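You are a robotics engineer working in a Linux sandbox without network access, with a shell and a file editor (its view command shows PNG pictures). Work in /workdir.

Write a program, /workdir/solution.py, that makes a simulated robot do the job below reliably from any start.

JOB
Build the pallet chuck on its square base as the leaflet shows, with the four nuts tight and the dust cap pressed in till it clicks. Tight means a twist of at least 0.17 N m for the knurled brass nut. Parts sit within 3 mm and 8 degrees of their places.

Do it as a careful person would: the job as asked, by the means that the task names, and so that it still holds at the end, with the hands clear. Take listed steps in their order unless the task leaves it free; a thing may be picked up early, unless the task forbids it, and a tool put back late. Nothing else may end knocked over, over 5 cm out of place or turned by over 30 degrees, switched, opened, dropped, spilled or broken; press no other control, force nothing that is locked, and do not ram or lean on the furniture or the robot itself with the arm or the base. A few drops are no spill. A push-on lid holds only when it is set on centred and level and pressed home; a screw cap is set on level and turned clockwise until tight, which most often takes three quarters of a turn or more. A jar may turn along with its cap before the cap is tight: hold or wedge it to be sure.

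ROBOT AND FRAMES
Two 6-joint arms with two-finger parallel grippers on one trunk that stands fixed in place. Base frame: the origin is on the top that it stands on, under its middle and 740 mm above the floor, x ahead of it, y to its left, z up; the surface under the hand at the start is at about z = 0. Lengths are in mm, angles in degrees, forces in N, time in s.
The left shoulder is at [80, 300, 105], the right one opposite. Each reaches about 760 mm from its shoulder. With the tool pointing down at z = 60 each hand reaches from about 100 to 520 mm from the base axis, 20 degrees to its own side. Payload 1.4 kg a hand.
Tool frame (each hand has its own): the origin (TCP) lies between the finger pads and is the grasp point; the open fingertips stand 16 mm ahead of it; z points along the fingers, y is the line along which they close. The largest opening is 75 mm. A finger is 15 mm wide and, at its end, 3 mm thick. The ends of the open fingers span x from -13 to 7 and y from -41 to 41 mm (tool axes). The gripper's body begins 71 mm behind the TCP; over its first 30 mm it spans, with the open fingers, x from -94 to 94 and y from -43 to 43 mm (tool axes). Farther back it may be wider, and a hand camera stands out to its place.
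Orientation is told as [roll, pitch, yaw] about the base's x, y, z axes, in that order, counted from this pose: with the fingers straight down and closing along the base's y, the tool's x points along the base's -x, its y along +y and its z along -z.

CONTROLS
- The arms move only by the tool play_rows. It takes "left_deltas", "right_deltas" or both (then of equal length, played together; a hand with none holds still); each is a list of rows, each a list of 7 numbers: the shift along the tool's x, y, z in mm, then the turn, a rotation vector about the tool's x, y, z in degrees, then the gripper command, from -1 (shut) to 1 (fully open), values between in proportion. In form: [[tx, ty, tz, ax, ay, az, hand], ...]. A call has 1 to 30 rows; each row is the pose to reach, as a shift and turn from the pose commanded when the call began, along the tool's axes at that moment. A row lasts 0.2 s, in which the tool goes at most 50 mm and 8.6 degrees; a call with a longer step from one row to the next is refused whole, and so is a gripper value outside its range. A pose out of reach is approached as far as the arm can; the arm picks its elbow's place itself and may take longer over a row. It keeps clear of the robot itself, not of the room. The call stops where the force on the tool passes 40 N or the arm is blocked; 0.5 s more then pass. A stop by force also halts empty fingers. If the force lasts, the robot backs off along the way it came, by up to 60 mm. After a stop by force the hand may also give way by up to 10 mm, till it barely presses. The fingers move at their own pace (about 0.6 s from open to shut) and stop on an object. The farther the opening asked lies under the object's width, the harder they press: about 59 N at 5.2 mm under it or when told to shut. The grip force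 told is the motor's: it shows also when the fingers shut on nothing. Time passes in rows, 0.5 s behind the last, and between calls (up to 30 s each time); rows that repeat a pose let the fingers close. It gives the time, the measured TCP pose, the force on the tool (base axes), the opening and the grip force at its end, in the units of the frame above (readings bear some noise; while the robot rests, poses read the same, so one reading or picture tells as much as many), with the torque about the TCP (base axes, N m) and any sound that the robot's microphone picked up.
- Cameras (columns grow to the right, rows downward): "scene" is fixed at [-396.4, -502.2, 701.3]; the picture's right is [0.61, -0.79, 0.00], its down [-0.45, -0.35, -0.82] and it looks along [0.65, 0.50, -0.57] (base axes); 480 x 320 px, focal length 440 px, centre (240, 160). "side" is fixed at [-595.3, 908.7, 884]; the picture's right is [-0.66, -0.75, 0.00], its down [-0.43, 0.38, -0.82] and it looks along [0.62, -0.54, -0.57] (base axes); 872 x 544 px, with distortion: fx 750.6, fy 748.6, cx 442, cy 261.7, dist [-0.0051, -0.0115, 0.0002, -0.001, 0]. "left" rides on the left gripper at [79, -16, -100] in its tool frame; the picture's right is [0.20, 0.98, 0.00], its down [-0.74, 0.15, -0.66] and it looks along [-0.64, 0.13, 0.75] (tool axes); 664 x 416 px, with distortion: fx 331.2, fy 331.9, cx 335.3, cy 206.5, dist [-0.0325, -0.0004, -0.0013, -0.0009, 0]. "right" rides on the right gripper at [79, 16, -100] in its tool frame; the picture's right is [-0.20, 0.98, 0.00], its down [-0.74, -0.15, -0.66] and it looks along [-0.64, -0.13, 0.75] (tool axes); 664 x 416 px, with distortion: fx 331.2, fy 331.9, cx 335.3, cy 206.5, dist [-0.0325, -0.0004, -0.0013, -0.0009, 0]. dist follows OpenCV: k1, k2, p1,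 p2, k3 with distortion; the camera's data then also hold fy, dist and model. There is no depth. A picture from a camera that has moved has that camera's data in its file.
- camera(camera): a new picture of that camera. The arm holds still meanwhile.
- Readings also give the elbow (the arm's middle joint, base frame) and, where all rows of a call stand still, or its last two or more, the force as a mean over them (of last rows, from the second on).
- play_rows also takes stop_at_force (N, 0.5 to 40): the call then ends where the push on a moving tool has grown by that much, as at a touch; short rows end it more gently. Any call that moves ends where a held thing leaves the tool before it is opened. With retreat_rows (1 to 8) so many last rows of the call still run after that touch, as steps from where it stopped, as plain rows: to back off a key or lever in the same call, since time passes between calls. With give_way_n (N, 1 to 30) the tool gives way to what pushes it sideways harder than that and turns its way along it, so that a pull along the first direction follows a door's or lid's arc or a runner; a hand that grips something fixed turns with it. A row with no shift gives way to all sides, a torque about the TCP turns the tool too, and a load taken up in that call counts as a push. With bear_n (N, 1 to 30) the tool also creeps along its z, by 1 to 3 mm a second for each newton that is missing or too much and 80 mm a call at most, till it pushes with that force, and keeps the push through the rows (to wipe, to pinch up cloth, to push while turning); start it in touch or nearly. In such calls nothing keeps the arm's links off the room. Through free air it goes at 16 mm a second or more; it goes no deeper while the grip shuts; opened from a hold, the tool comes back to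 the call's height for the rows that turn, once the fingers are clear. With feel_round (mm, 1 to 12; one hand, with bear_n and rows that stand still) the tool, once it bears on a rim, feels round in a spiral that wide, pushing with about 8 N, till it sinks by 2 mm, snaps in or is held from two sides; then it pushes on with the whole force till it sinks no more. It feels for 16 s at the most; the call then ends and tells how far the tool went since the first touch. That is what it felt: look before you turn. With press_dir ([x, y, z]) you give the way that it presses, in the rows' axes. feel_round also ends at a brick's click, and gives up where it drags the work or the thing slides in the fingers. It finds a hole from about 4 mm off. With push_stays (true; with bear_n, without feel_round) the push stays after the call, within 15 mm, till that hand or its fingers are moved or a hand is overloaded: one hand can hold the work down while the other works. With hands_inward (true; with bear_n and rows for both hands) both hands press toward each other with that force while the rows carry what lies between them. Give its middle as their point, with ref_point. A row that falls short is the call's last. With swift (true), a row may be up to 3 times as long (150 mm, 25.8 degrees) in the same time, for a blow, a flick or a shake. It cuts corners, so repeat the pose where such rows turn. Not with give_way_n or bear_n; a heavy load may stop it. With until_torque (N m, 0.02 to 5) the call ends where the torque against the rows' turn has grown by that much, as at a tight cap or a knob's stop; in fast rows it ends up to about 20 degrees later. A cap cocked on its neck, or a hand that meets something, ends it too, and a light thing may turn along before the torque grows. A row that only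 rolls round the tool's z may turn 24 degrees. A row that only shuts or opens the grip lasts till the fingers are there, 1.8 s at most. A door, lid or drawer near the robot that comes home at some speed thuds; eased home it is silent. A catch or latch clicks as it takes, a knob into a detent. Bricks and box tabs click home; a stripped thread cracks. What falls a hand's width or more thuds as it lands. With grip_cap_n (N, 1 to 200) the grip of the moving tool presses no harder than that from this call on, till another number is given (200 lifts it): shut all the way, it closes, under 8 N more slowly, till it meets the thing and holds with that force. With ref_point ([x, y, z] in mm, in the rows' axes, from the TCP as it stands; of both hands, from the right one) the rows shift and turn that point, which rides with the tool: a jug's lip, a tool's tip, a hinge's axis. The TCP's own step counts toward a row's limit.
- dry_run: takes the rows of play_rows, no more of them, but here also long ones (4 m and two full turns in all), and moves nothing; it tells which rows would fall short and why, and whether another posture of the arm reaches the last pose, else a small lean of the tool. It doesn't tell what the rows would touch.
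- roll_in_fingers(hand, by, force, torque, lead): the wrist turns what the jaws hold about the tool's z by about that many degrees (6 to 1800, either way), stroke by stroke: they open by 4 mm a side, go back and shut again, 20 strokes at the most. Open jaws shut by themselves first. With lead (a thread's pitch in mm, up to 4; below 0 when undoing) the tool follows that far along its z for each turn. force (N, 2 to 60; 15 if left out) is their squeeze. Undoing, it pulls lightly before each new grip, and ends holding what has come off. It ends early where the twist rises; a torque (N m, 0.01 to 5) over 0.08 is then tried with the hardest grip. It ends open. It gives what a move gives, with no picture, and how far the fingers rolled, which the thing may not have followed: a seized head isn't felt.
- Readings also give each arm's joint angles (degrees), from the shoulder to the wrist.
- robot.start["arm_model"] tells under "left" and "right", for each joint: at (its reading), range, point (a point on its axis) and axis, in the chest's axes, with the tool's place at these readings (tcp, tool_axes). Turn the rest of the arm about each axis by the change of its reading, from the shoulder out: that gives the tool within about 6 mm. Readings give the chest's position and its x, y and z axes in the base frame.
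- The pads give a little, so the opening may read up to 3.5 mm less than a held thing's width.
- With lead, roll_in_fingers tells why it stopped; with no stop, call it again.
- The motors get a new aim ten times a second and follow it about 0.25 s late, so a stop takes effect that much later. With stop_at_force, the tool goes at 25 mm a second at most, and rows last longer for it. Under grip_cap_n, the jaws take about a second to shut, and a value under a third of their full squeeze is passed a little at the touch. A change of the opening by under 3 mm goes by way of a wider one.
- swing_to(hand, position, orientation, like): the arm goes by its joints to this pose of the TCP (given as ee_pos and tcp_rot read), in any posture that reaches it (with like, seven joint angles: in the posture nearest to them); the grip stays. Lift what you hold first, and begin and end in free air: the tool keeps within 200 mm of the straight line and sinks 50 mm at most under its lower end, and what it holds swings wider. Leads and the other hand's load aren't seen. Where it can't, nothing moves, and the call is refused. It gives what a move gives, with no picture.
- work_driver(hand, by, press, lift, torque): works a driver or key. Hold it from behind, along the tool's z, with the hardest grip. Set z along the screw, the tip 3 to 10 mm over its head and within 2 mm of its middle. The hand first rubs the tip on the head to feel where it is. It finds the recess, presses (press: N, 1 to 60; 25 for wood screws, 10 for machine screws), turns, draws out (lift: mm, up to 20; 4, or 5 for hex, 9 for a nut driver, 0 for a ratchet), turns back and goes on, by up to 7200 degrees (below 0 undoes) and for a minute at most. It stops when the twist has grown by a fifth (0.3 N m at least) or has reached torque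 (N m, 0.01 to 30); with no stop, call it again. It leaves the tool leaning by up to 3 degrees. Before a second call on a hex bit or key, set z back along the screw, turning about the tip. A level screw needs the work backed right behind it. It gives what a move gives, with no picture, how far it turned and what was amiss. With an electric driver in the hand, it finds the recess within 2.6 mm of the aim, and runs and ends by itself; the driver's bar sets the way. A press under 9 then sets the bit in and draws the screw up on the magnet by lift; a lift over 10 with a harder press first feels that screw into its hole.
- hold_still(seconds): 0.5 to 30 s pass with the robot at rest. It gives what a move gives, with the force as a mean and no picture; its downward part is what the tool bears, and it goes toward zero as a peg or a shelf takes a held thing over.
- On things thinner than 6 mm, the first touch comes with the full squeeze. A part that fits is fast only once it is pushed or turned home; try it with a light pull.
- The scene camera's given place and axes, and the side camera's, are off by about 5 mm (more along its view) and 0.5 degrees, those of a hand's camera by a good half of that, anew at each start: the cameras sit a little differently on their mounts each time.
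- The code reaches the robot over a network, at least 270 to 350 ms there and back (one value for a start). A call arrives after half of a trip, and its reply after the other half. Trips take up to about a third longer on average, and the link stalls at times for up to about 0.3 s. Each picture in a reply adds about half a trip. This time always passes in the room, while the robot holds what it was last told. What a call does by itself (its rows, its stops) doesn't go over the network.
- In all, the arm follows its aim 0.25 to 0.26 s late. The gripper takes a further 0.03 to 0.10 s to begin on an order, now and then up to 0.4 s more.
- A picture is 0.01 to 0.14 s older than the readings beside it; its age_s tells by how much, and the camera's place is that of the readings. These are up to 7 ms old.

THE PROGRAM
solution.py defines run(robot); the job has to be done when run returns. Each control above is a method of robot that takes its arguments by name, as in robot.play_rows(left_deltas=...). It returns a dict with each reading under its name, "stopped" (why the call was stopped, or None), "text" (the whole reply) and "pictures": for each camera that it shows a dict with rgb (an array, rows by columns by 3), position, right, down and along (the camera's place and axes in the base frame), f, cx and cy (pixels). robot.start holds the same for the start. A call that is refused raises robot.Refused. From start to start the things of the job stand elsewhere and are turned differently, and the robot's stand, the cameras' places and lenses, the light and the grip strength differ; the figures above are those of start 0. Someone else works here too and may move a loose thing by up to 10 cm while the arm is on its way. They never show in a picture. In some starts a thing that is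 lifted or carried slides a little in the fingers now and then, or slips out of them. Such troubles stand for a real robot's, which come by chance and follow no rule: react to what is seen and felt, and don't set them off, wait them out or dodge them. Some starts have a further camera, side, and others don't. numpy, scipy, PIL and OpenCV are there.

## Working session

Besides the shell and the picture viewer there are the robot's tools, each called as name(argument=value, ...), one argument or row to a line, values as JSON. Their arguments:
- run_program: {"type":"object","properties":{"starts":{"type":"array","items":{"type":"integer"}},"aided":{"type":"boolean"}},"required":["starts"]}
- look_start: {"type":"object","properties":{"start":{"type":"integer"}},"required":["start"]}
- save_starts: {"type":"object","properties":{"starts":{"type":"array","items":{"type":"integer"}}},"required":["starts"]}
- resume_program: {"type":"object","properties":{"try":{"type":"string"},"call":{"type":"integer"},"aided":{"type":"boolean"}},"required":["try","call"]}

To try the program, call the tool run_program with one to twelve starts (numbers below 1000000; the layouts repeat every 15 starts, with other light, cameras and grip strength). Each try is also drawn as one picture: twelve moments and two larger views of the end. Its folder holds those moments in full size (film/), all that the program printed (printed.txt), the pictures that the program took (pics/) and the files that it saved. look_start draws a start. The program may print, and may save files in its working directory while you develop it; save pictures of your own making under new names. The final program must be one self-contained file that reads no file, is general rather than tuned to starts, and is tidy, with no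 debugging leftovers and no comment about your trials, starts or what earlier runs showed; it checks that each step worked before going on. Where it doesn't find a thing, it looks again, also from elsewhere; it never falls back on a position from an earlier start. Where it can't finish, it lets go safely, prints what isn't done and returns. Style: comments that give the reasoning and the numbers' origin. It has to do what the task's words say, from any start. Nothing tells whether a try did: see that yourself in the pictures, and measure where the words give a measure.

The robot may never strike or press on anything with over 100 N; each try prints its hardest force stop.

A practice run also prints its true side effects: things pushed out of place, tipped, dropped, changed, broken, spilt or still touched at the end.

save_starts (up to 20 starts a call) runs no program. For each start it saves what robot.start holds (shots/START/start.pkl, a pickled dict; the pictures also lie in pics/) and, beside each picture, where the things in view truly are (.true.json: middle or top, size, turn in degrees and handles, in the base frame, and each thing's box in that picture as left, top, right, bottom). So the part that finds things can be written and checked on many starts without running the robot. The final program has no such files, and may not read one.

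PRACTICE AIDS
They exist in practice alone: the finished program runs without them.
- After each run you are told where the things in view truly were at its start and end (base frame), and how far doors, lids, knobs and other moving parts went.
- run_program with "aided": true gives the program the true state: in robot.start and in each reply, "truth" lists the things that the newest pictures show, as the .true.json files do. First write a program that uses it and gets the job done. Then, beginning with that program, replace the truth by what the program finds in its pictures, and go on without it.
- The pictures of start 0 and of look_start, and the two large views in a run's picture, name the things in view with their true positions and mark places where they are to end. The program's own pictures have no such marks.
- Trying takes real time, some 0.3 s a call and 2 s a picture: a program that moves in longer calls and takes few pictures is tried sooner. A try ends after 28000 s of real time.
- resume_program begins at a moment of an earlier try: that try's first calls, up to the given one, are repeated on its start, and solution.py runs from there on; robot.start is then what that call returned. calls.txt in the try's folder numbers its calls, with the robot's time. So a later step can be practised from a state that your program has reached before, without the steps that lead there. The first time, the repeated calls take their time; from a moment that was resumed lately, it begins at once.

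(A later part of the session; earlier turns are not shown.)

View /workdir/tmp/m.png

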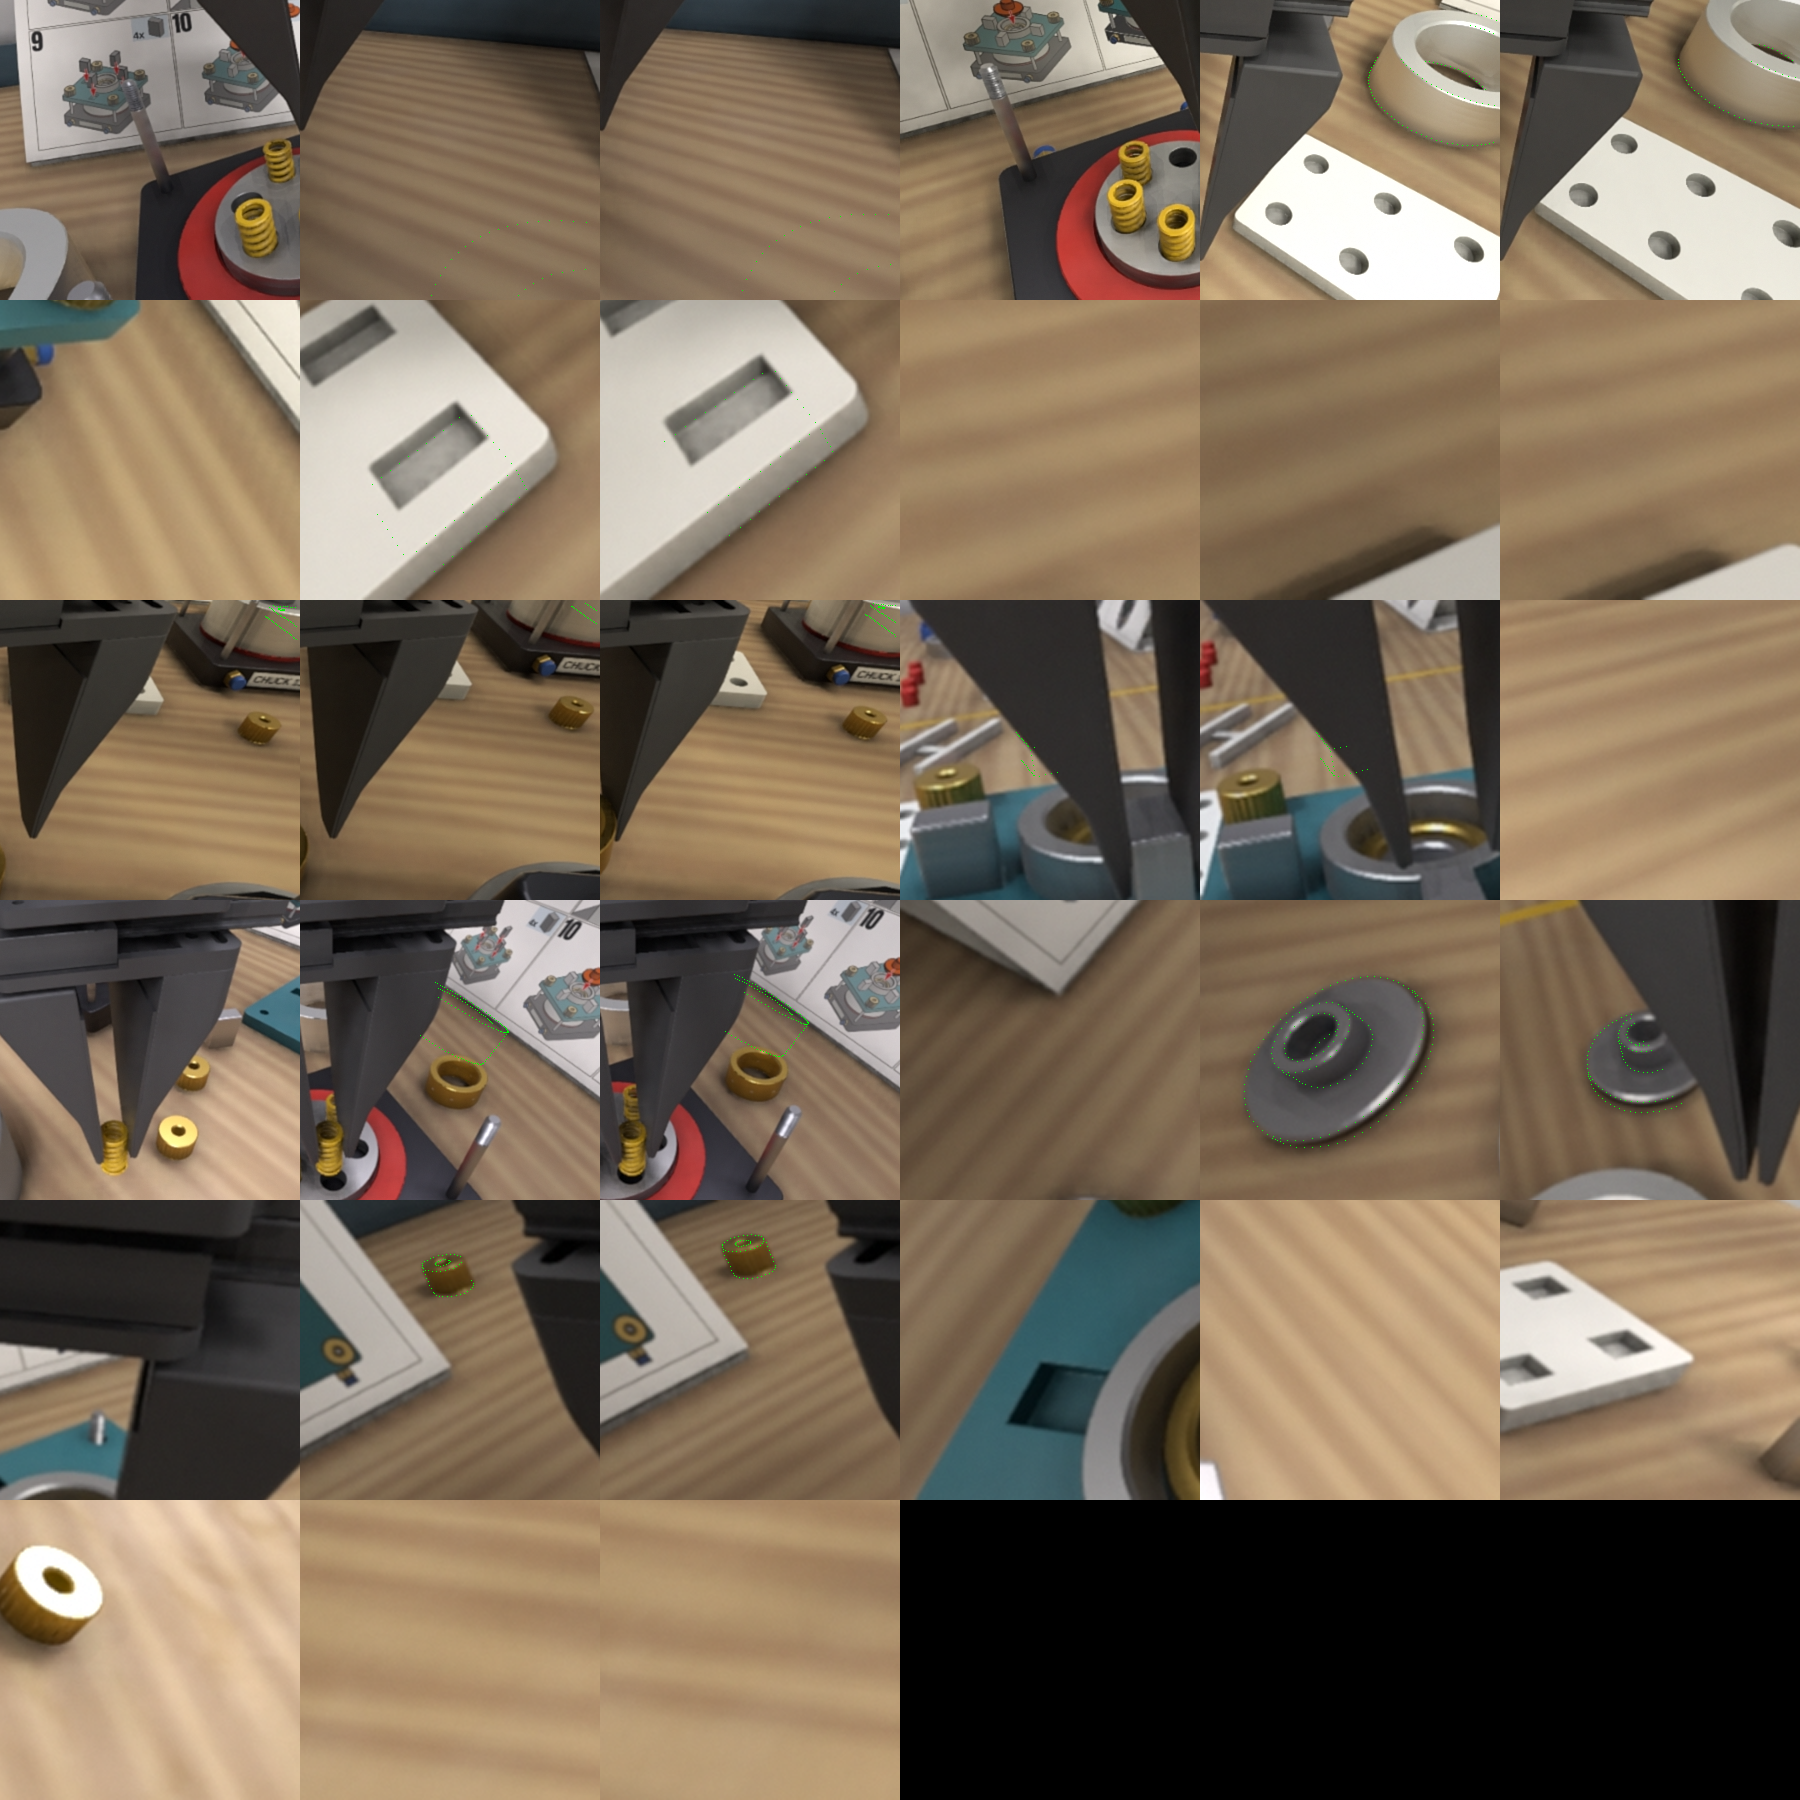

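```bash
cd /workdir && wc -l src/*.py && cat src/a_geom.py src/b_parts.py
```

```text
  106 src/a_geom.py
  148 src/b_parts.py
  312 src/c_vision.py
  331 src/d_arm.py
  387 src/e_bench.py
  176 src/f_job.py
  451 src/g_job.py
 1911 total
"""Builds the pallet chuck on its base in the leaflet's order: seal, six springs, barrel,
piston, ball cage, cover, four nuts, four key blocks, dust cap.

The arms' readings are off by centimetres and degrees, while the fits have under a
millimetre of play. So everything rests on the hand cameras: the edges of a solid model of
each part are fitted to the pictures. Those fits calibrate the arms, find the parts, tell
how a part lies in the fingers, steer it to its seat and check that it got there.

Lengths are in mm, angles in degrees, forces in N. A pose is a 4 x 4 matrix.
"""
import cmath
import copy
import math
import re
from collections import namedtuple
from functools import cached_property, lru_cache
from itertools import islice, product
from operator import itemgetter

import cv2
import numpy as np
from scipy.ndimage import distance_transform_edt, map_coordinates
from scipy.spatial import ConvexHull
from scipy.spatial.transform import Rotation

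# ------------------------------------------------------------------------------ geometry

UP = np.array([0., 0., 1.])
DOWN = np.diag([-1., 1., -1., 1.])  # the tool at roll = pitch = yaw = 0
norm = np.linalg.norm
first = itemgetter(0)


def shift(x=0., y=0., z=0.):
    pose = np.eye(4)
    pose[:3, 3] = x, y, z
    return pose


def turn(x=0., y=0., z=0.):
    """The turn by a rotation vector."""
    pose = np.eye(4)
    pose[:3, :3] = cv2.Rodrigues(np.radians([float(x), y, z]))[0]
    return pose


def step(six):
    """The pose for three numbers of shift and three of rotation vector."""
    pose = turn(*six[3:6])
    pose[:3, 3] = six[:3]
    return pose


def inv(pose):
    back = np.eye(4)
    back[:3, :3] = pose[:3, :3].T
    back[:3, 3] = -back[:3, :3] @ pose[:3, 3]
    return back


def between(start, end):
    """The six numbers for which start @ step(six) is end."""
    pose = inv(start) @ end
    return np.r_[pose[:3, 3], Rotation.from_matrix(pose[:3, :3]).as_rotvec(degrees=True)]


def apply(pose, points):
    return np.asarray(points, float) @ pose[:3, :3].T + pose[:3, 3]


def about(point, rotation):
    """A rotation in the base's axes, made about a point."""
    return shift(*point) @ rotation @ shift(*-np.asarray(point))


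def unit(vectors):
    return vectors / np.maximum(norm(vectors, axis=-1, keepdims=True), 1e-9)


def wrap(angle, period=360.):
    return (angle + period / 2) % period - period / 2


def bearing(vector):
    return math.degrees(math.atan2(vector[1], vector[0]))


def yaw_of(pose):
    return bearing(pose[:, 0])


def tilt_of(pose):
    return math.degrees(math.acos(np.clip(pose[2, 2], -1, 1)))


def upright(pose, z):
    """The same place and heading, standing level at the height z."""
    return shift(*pose[:2, 3], z) @ turn(z=yaw_of(pose))


class Trouble(Exception):
    """A step did not go as planned; whoever catches this looks again and retries."""


class Hopeless(Trouble):
    """Trouble that another try would not cure."""
# --------------------------------------------------------------------------------- parts

# An upright prism, solid or cut in from above: round with the radius a, or a box of half
# sizes a and b. A bevel sets the upper rim back into the material.
Prism = namedtuple('Prism', 'solid low high a b x y bevel', defaults=(0, 0, 0, 0))


class Shape:
    """A solid made of prisms, with points along its edges."""
    MARCH = np.r_[np.geomspace(.6, 8, 8), np.arange(10, 120, 3)]  # steps along a sight line

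    def __init__(self, *prisms):
        self.prisms = prisms
        self.height = max(p.high for p in prisms)
        self.radius = max(math.hypot(p.a, p.b) for p in prisms)
        self.middle = self.height / 2 * UP
        # Lower rims lie in shadow, so they weigh less.
        self.rims = np.vstack([self.rim(p, p.high, -p.bevel if p.solid else p.bevel, 1)
                               + self.rim(p, p.low, 0, .3) for p in prisms])

    @staticmethod
    def rim(p, z, wider, weight):
        """Rows of point, tangent and weight round a prism."""
        a, b = p.a + wider, p.b + wider
        if p.b:
            rows = [(a * (i - j * u), b * (j + i * u), -j, i)
                    for i, j in ((1, 0), (0, 1), (-1, 0), (0, -1))
                    for u in np.linspace(-.85, .85, int(4 + (b if i else a) / 2))]
        else:
            rows = [(a * math.cos(t), a * math.sin(t), -math.sin(t), math.cos(t))
                    for t in np.linspace(0, 2 * math.pi, int(10 + 1.8 * a), endpoint=False)]
        return [(p.x + x, p.y + y, z, u, v, 0, weight) for x, y, u, v in rows]

    def edges(self, eye):
        """The rows of all rims and upright outlines that can be seen from a point."""
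        rows = []
        for p in (p for p in self.prisms if p.solid):
            if p.b:  # the big plates' corners are rounded off and give no edge
                feet = [(i * p.a, j * p.b) for i in (1, -1) for j in (1, -1) if p.a < 30]
            else:
                far, way = cmath.polar(complex(eye[0] - p.x, eye[1] - p.y))
                half = math.acos(p.a / max(far, p.a))
                feet = [(p.a * math.cos(t), p.a * math.sin(t)) for t in (way + half, way - half)]
            heights = np.linspace(p.low, p.high, int(3 + (p.high - p.low) / 2.5))[1:-1]
            rows += [(p.x + x, p.y + y, z, 0, 0, 1, 1) for x, y in feet for z in heights]
        rows = np.vstack([self.rims, *rows])
        return rows[~self.hides(rows[:, :3], eye)]

    def hides(self, points, eye):
        lines = points[:, None] + unit(eye - points)[:, None] * self.MARCH[:, None]
        x, y, z = np.ascontiguousarray(lines.transpose(2, 0, 1), np.float32)
        inside = np.zeros(x.shape, bool)
        for p in self.prisms:
            u, v = x - p.x, y - p.y
            hit = (abs(u) < p.a) & (abs(v) < p.b) if p.b else u * u + v * v < p.a ** 2
            hit &= z > p.low
            inside = inside | hit & (z < p.high) if p.solid else inside & ~hit
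        return inside.any(1)

    def distance(self, points):
        """How far points lie outside the solid prisms."""
        x, y, z = np.moveaxis(points, -1, 0)
        return np.min([np.maximum(np.maximum(abs(x - p.x) - p.a, abs(y - p.y) - p.b) if p.b
                                  else np.hypot(x - p.x, y - p.y) - p.a,
                                  np.maximum(z - p.high, p.low - z))
                       for p in self.prisms if p.solid], 0)


class Stack(list):
    """Several (shape, pose) that act as one shape."""

    def edges(self, eye):
        rows = []
        for shape, pose in self:
            own = shape.edges(apply(inv(pose), eye))
            rows.append(np.c_[apply(pose, own[:, :3]), own[:, 3:6] @ pose[:3, :3].T, own[:, 6]])
        rows = np.vstack(rows)
        return rows[~self.hides(rows[:, :3], eye)]

    def hides(self, points, eye):
        hidden = np.zeros(len(points), bool)
        for shape, pose in self:
            hidden |= shape.hides(apply(inv(pose), points), apply(inv(pose), eye))
        return hidden

    def distance(self, points):
        return np.min([shape.distance(apply(inv(pose), points)) for shape, pose in self], 0)


def tube(height, outer, inner, bevel=0.):
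    return Shape(Prism(1, 0, height, outer, bevel=bevel), Prism(0, 0, height, inner, bevel=bevel))


# All sizes were measured in close views of the parts. A part's frame is under its middle.
POCKETS = [apply(turn(z=60 * i), (22, 0, 0))[:2] for i in range(6)]
STUDS = [(52, 52), (-52, -52), (52, -52), (-52, 52)]  # crosswise, as nuts are tightened
SLOTS = [(10.4, 6.4, 45, 0), (10.4, 6.4, -45, 0), (6.4, 10.4, 0, 45), (6.4, 10.4, 0, -45)]

# period: the turn after which a part looks the same (0 if it is round). rests: the height
# at which it is laid out. bands: level rings (height, inner and outer radius) with the
# colour that shows there, or with '-' the colour that does not.
Kind = namedtuple('Kind', 'name count period rests shape bands')
BASE = Kind('base', 1, 180, 0,
            Shape(Prism(1, 2.4, 22, 65, 65, bevel=.3), Prism(1, 22, 32, 33.45),
                  *(Prism(0, 8, 32, 6.67, 0, *xy) for xy in POCKETS),
                  *(Prism(1, 22, 81.2, 3, 0, *xy, 1) for xy in STUDS)),
            ((32, 0, 30, 'grey'), (22, 42, 60, 'black'), (32, 0, 12, '-black'),
             (22, 105, 115, '-black')))
SEAL = Kind('seal', 1, 0, 12, tube(4, 48.9, 34.6), ((4, 37, 47, 'red'), (4, 15, 27, '-red')))
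SPRING = Kind('spring', 6, 0, 0, tube(25, 6, 3.9),
              ((23, 0, 5, 'yellow'), (3, 0, 5, 'yellow'), (12, 10, 18, 'wood')))
BARREL = Kind('barrel', 1, 0, 0,
              Shape(Prism(1, 1.5, 34, 49, bevel=.25), Prism(0, 1.5, 32.5, 34.45)),
              ((34, 37, 47, 'grey'), (34, 52, 60, 'wood')))
PISTON = Kind('piston', 1, 0, 0,
              Shape(Prism(1, 1, 8.7, 33.5, bevel=.6), Prism(1, 9.3, 24.7, 14, bevel=.35),
                    Prism(0, 9.3, 24.5, 9, bevel=.4)),
              ((9, 18, 31, 'grey'), (9, 38, 46, 'wood')))
CAGE = Kind('ball cage', 1, 0, 0, tube(17.8, 20, 14.8, .25),
            ((17, 15, 19, 'yellow'), (3, 15, 19, 'yellow'), (9, 26, 32, 'wood')))
COVER = Kind('cover', 1, 90, 0,
             Shape(Prism(1, 0, 10, 65, 65), Prism(1, 10, 24.8, 29, bevel=.3),
                   Prism(0, 0, 24.3, 21.2, bevel=.7),
                   *(Prism(0, 0, 10, 3.6, 0, *xy) for xy in STUDS),
                   *(Prism(0, 3, 10, *slot) for slot in SLOTS)),
             ((10, 42, 62, 'teal'), (25, 22, 28, '-teal'), (10, 80, 95, 'wood')))
NUT = Kind('nut', 4, 0, 0, tube(14, 11, 3.5, .4),
           ((10, 4, 10, 'yellow'), (2, 4, 10, 'yellow'), (7, 17, 23, 'wood')))
KEY = Kind('key block', 4, 180, 0, Shape(Prism(1, .5, 26.6, 9.9, 5.9, bevel=.5)),
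           ((27, 0, 5, 'grey'), (27, 14, 22, 'wood')))
CAP = Kind('dust cap', 1, 0, 0,
           Shape(Prism(1, 8, 9.7, 24.7), Prism(1, 9.7, 24.7, 10.9, bevel=.5)),
           ((10, 0, 22, 'orange'), (10, 30, 36, 'wood')))
KINDS = (BASE, COVER, SEAL, BARREL, PISTON, CAP, CAGE, NUT, SPRING, KEY)  # large to small
FITTINGS = Shape(Prism(1, 0, 20, 50, 78))  # the room that the base's brass air fittings take


def lies(kind):
    """The ways in which a dropped part may lie, as poses about its middle: a small one
    upright or on a side, a flat one level or with an edge on something."""
    poses = [turn(z=yaw) for yaw in range(0, kind.period or 1, 15)]
    if kind.shape.radius < 22:
        poses += [turn(z=way) @ turn(y=90) @ face for way in range(0, 180, 15)
                  for face in poses[::6]]
    else:
        poses += [turn(z=way) @ turn(y=tilt) @ turn(z=-way) @ pose for tilt in (9, 20)
                  for way in range(0, 360, 45) for pose in poses]
    return [pose @ shift(*-kind.shape.middle) for pose in poses]
```

```bash
cd /workdir && cat src/c_vision.py
```

```text
# -------------------------------------------------------------------------------- vision

# A finger's outline in the tool frame, with y counted from its pad.
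FINGER = np.array([(-49.6, 1.4, -38), (-5.4, -.9, 13), (7.8, -.9, 13), (7.8, 1.9, 13),
                   (8.3, 6.4, -14.1), (8.6, 23.1, -55)])
FINGER_ROOT = np.array([(8.6, 25, -58), (8.6, 0, -58), (-20, 22, -71), (-20, 0, -71),
                        (-66, 0, -60)])
PALM = np.array([(x, y, z) for x in (-80, -18) for y in (-68, 68) for z in (-58, -85)])

# score: how well the model's edges run along the picture's, from -1 to 1. shown: the share
# of them that is in view. weight: the inverse covariance of the pose.
Fit = namedtuple('Fit', 'pose score shown weight')


def fingers(points, opening):
    return [(points + [0, opening / 2, 0]) * [1, side, 1] for side in (1, -1)]


class Hull:
    """A convex body that can hide edges."""

    def __init__(self, corners):
        self.faces = ConvexHull(corners).equations

    def hides(self, points, eye):
        lines = points[:, None] + unit(eye - points)[:, None] * Shape.MARCH[2:, None]
        return ((lines @ self.faces[:, :3].T + self.faces[:, 3]).max(2) < .6).any(1)


def ramp(values, zero, one):
    return np.clip((values - zero) / (one - zero), 0, 1)


def sample(image, pixels, outside=0.):
    pixels = pixels.astype(np.float32)
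    return cv2.remap(image, pixels[..., 0], pixels[..., 1], cv2.INTER_LINEAR,
                     borderValue=(outside,) * 3)


def square(half, spacing):
    """A level grid of points round the origin."""
    ticks = np.arange(-round(half / spacing), round(half / spacing) + 1) * spacing
    return np.stack(np.meshgrid(ticks, ticks, [0.], indexing='ij'), -1)[:, :, 0]


class View:
    """One picture of a hand camera. pose is the camera's, and may be corrected later."""

    def __init__(self, picture, pose, wood=None):
        self.pose, self.shot = pose, None
        self.focal = picture['f'], picture.get('fy', picture['f'])
        self.centre = picture['cx'] - .5, picture['cy'] - .5  # pixel middles are whole numbers
        self.distortion = [float(k) for k in picture.get('dist', np.zeros(5))]
        self.rgb = picture['rgb']
        self.open = np.zeros(self.rgb.shape[:2], np.float32)  # 1 where nothing is in the way
        self.open[3:-3, 3:-3] = 1
        self.wood = self.find_wood(self.tints(5), wood)

    def tints(self, stride=1):
        """log(red / green), log(green / blue) and log(green)."""
        rgb = cv2.GaussianBlur(np.float32(self.rgb), (0, 0), .8)[::stride, ::stride]
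        red, green, blue = np.moveaxis(np.log(rgb + 8), 2, 0)
        return np.array([red - green, green - blue, green])

    @cached_property
    def light(self):
        """Blur acts on the light itself, so only there does an edge stay in its place."""
        return cv2.GaussianBlur(np.float32(np.linspace(0, 1, 256) ** 2.2)[self.rgb], (0, 0), .6)

    @cached_property
    def grain(self):
        return self.directions(cv2.GaussianBlur(2 * np.sqrt(np.float32(self.rgb)), (0, 0), .6))

    @cached_property
    def colours(self):
        """Soft masks, from the tints as counted from the wood's."""
        a, b, shade = self.tints() - self.wood[:, None, None]
        grey = ramp(a + b, -.1, -.22) * ramp(a, -.45, -.33)
        return {'grey': grey, 'black': grey * ramp(shade, .1, -.6),
                'wood': ramp(abs(a + b - .03), .19, .13) * ramp(abs(a - b), .2, .12),
                'yellow': ramp(b - a, .08, .22) * ramp(b, .05, .2),
                'orange': ramp(a, .12, .25) * ramp(b, -.05, .1) * ramp(b - a, .45, .25),
                'red': ramp(a - b, .25, .45), 'teal': ramp(a, -.28, -.42)}

    @staticmethod
    def directions(image):
        """Each pixel's edge direction as a doubled angle, of length 1 for any clear edge."""
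        gx, gy = cv2.Sobel(image, -1, 1, 0), cv2.Sobel(image, -1, 0, 1)
        xx, yy, xy = (gx * gx).sum(2), (gy * gy).sum(2), (gx * gy).sum(2)
        return np.dstack([yy - xx, -2 * xy]) / (xx + yy + 40)[..., None]

    def tinted(self, kind):
        """The picture to fit a kind in. A spring's coils make false edges, so for springs
        it holds only what is yellower than the wood, with the gaps filled."""
        if kind is not SPRING:
            return self
        view = copy.copy(self)
        yellow = self.light[..., 1] - self.light[..., 2] * math.exp(2.2 * self.wood[1] + .15)
        yellow = cv2.morphologyEx(np.maximum(yellow, .001), cv2.MORPH_CLOSE,
                                  cv2.getStructuringElement(cv2.MORPH_ELLIPSE, (9, 9)))
        view.light = np.dstack([yellow] * 3)
        view.grain = self.directions(cv2.GaussianBlur(25 * view.light ** .45, (0, 0), .6))
        return view

    @staticmethod
    def find_wood(tints, known):
        """The wooden top's tint: the commonest warm one. It tells the colour cast, which
        stays for a camera, and the exposure, which doesn't."""
        tints = tints[:, :60].reshape(3, -1).T  # the rows beyond look at the wall
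        warmth = tints[:, 0] + tints[:, 1]
        wood = known.copy() if known is not None else np.median(
            tints[warmth >= .6 * np.percentile(warmth, 88)], 0)
        for _ in range(6):
            near = tints[norm(tints[:, :2] - wood[:2], axis=1) < .07]
            if len(near) > 50:
                free = slice(0 if known is None else 2, 3)
                wood[free] = np.median(near, 0)[free]
        return wood

    def project(self, points):
        return self.lens(*np.moveaxis(np.float32(apply(inv(self.pose), points)), -1, 0))

    def lens(self, x, y, z):
        x, y = x / np.maximum(z, .01), y / np.maximum(z, .01)
        k1, k2, p1, p2 = self.distortion[:4]
        r = x * x + y * y
        near = r < 3  # the lens's formula holds only about as far as the picture reaches
        gain = 1 + near * (k1 * r + k2 * r * r + 2 * (p1 * y + p2 * x))
        return np.stack([(x * gain + near * r * p2) * self.focal[0] + self.centre[0],
                         (y * gain + near * r * p1) * self.focal[1] + self.centre[1]], -1)

    def block_hand(self, opening):
        """Leaves out what the gripper covers; for a pose that is in the tool frame."""
        for body in (*fingers(np.vstack([FINGER, FINGER_ROOT]), opening), PALM):
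            hull = cv2.convexHull(self.project(body).round().astype(np.int32))
            cv2.fillConvexPoly(self.open, hull, 0)
            cv2.polylines(self.open, [hull], True, 0, 7)

    def unblocked(self):
        """The same picture with the fingers left in, for what lies between them."""
        view = copy.copy(self)
        view.light, view.grain = self.light, self.grain
        view.open = np.pad(np.ones_like(self.open[3:-3, 3:-3]), 3)
        return view

    def edges(self, shape, pose, others=()):
        """The shape's edge rows that show in the picture, and their share of all.
        others are the (shape, pose) of what may hide them."""
        eye = self.pose[:3, 3]
        rows = shape.edges(apply(inv(pose), eye))
        points = apply(pose, rows[:, :3])
        shown = sample(self.open, self.project(points[None]))[0] > .9
        shown &= ~Stack(others).hides(points, eye)
        return rows[shown], np.average(shown, weights=rows[:, 6])

    def trace(self, rows, pose):
        """The pixels of edge rows and the edges' directions there."""
        pixels = self.project(apply(pose, rows[:, :3]))
        return pixels, unit(self.project(apply(pose, rows[:, :3] + .3 * rows[:, 3:6])) - pixels)

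    def agreement(self, rows, pose, shifts, grain):
        """The score of edge rows for each of some shifts of their pose."""
        u, v = self.trace(rows, pose)[1].T
        wanted = np.float32(np.c_[u * u - v * v, 2 * u * v] * rows[:, 6:] / rows[:, 6].sum())
        points = np.float32(apply(inv(self.pose) @ pose, rows[:, :3]).T)[:, None]
        shifts = np.float32(shifts @ self.pose[:3, :3]).T[..., None]
        return np.concatenate([
            np.tensordot(sample(grain, self.lens(*points + shifts[:, i:i + 100])), wanted)
            for i in range(0, shifts.shape[1], 100)])

    def snap(self, rows, pose, reach):
        """Looks across each edge, up to reach pixels, for the picture's own edge."""
        pixels, along = self.trace(rows, pose)
        across = along[:, ::-1] * [1, -1]
        ticks = np.arange(-reach - 1, reach + 1.1, .5)
        lines = pixels[:, None] + across[:, None] * ticks[:, None]
        light = sum(sample(self.light, lines + along[:, None] * k) for k in (-1, 0, 1)) / 3
        light /= (light.mean(1, keepdims=True) + .01) ** .75
        slope = norm(light[:, 2:] - light[:, :-2], axis=2)
        before, here, after = slope[:, :-2], slope[:, 1:-1], slope[:, 2:]
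        peaks = (here > before) * (here >= after) * here
        best = np.argmax(peaks * np.exp(-.5 * (ticks[2:-2] / reach) ** 2), 1)
        before, here, after, peak = (values[np.arange(len(best)), best]
                                     for values in (before, here, after, peaks))
        offset = ticks[best + 2] + .25 * (after - before) / np.maximum(
            2 * here - before - after, 1e-6) * (peak > 0)
        return pixels + across * offset[:, None], across, ramp(peak, .04, .12) * rows[:, 6]

    def align(self, rows, prior, spread, reaches):
        """Moves a pose till its edge rows lie on the picture's; a robust Gauss-Newton fit.
        spread: the standard deviations of the pose about prior, in its own axes."""
        pose, stiffness = prior, np.diag(np.power(spread, -2.))
        for reach in reaches:
            found, across, trust = self.snap(rows, pose, reach)
            tried = np.array([apply(pose @ step(six), rows[:, :3]) for six in .05 * np.eye(7, 6)])
            *moved, miss = ((self.project(tried) - found) * across).sum(2)
            slopes = (moved - miss).T / .05
            away, change = between(prior, pose), np.zeros(6)
            for power in (1, 1, 2, 2, 2):
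                share = trust / (1 + ((miss + slopes @ change) / (.4 + reach / 4)) ** 2) ** power
                weight = slopes.T * share @ slopes
                change = -np.linalg.solve(weight + stiffness,
                                          slopes.T @ (share * miss) + stiffness @ away)
            pose = pose @ step(change)
        return pose, weight

    def fit(self, shape, pose, spread, others=(), reaches=(3, 2, 2)):
        rows, shown = self.edges(shape, pose, others)
        if len(rows) < 8:
            return Fit(pose, 0., 0., np.zeros((6, 6)))
        pose, weight = self.align(rows, pose, spread, reaches)
        return Fit(pose, self.agreement(rows, pose, np.zeros((1, 3)), self.grain)[0],
                   shown, weight)

    def search(self, shape, poses, shifts, spread, others=(), tries=1, reaches=(3, 2, 2)):
        """Tries each pose at each shift, and fits the shape from the best few."""
        grain, starts = cv2.GaussianBlur(self.grain, (0, 0), 1.2), []
        shifts = shifts.reshape(-1, 3)
        for pose in poses:
            rows = self.edges(shape, pose, others)[0]
            if len(rows) >= 8:
                scores = self.agreement(rows, pose, shifts, grain)
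                starts.append((scores.max(), shift(*shifts[scores.argmax()]) @ pose))
        starts.sort(key=lambda start: -start[0])
        return max((self.fit(shape, start, spread, others, reaches=reaches)
                    for _, start in starts[:tries]), key=lambda fit: fit.score,
                   default=Fit(poses[0], 0., 0., np.zeros((6, 6))))

    def likeness(self, bands, points, spacing):
        """How well the colours suit a part's bands at each point of a grid, from 0 to 1."""
        likeness = 1
        for z, inner, outer, colour in bands:
            pixels = self.project(points + [0, 0, z])
            seen = sample(self.open, pixels)
            match = sample(self.colours[colour.lstrip('-')], pixels)
            radii = norm(square(outer, spacing), axis=2)
            band = np.float32((radii >= inner) & (radii <= outer))
            share, seen = (cv2.filter2D(image, -1, band / band.sum())
                           for image in (seen * abs(colour.startswith('-') - match), seen))
            likeness = likeness * share / np.maximum(seen, .5)
        return likeness

    def spots(self, kind, middle, half):
        """The places in a level square whose colours suit a part best."""
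        spacing = 2 if kind.shape.radius < 25 else 3
        points = square(half + 1.5 * kind.shape.radius + 10, spacing) + middle
        likeness = self.likeness(kind.bands, points, spacing)
        size = 1 + 2 * int(max(10, kind.shape.radius / 2) / spacing)
        peaks = (likeness >= cv2.dilate(likeness, np.ones((size, size)))) & (likeness > .2)
        peaks &= abs(points - middle).max(2) <= half
        order = np.argsort(-likeness[peaks])[:kind.count + 3]
        return list(zip(points[peaks][order], likeness[peaks][order]))

    def locate(self, kind, spot):
        """The best fit of a part that stands near a spot, at any heading."""
        far = norm(spot - self.pose[:3, 3])
        headings = range(0, kind.period or 1, 15 if kind is KEY else 6)
        return self.search(kind.shape, [shift(*spot) @ turn(z=yaw) for yaw in headings],
                           square(5 + kind.shape.radius / 8, min(1.25, far / 250)),
                           (5, 5, .7 + far / 200, .4, .4, 8), tries=2)

    def detect(self, kind):
        """Every (merit, fit) of what looks like a part of this kind on the top."""
        found = []
        middle = np.r_[self.pose[:2, 3] + 170 * unit(self.pose[:2, 2]), kind.rests]
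        for spot, likeness in self.spots(kind, middle, 350):
            if norm(spot - self.pose[:3, 3]) < 560:  # a spring is 7 pixels wide there
                fit = self.locate(kind, spot)
                if fit.score > .4 and fit.shown > .4:
                    found.append((fit.score * min(1, likeness + .3), fit))
        return found


class Panel(list):
    """Views from several sides that find a part together, whichever way it lies."""

    def locate(self, kind, spot, others):
        """The best (score, pose) of a part with its middle near a spot."""
        spacing, lean = (1.5, 1.5) if kind.shape.radius < 22 else (2.5, 6)
        shifts = spacing * (np.indices((11, 11, 11)).reshape(3, -1).T - 5)
        grains, starts = [cv2.GaussianBlur(view.grain, (0, 0), spacing) for view in self], []
        for lie in lies(kind):
            pose, scores = shift(*spot) @ lie, np.zeros(len(shifts))
            for view, grain in zip(self, grains):
                rows, shown = view.edges(kind.shape, pose, others)
                if len(rows) >= 8:
                    rows = rows[::1 + len(rows) // 120]
                    scores += shown * view.agreement(rows, pose, shifts, grain)
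            starts.append((scores.max(), shift(*spot + shifts[scores.argmax()]), lie))
        return max((self.fit(Stack([(kind.shape, lie)]), middle, (4, 4, 4, lean, lean, 6), others)
                    for _, middle, lie in sorted(starts, key=first)[-4:]), key=first)

    def fit(self, shape, pose, spread, others):
        """Pools the views' fits by their weights. One view alone cannot earn the full score."""
        for reaches in ((6, 4), (4, 3), (3, 2), (2, 2)):
            fits = [view.fit(shape, pose, spread, others, reaches) for view in self]
            pose = pose @ step(np.linalg.solve(
                sum(fit.weight for fit in fits) + np.diag(np.power(spread, -2.)),
                sum(fit.weight @ between(pose, fit.pose) for fit in fits)))
        fits = [view.fit(shape, pose, [.5] * 6, others, (2, 2)) for view in self]
        return (sum(fit.score * fit.shown for fit in fits)
                / max(1.3, sum(fit.shown for fit in fits)), pose @ shape[0][1])


def leaf_through(views):
    """Each view with its camera's pose as now known. Its layers take 13 MB, so they are
    dropped after use."""
    for view in views:
        view.pose = view.shot.pose()
        yield view
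        for layer in ('light', 'grain', 'colours'):
            vars(view).pop(layer, None)
```

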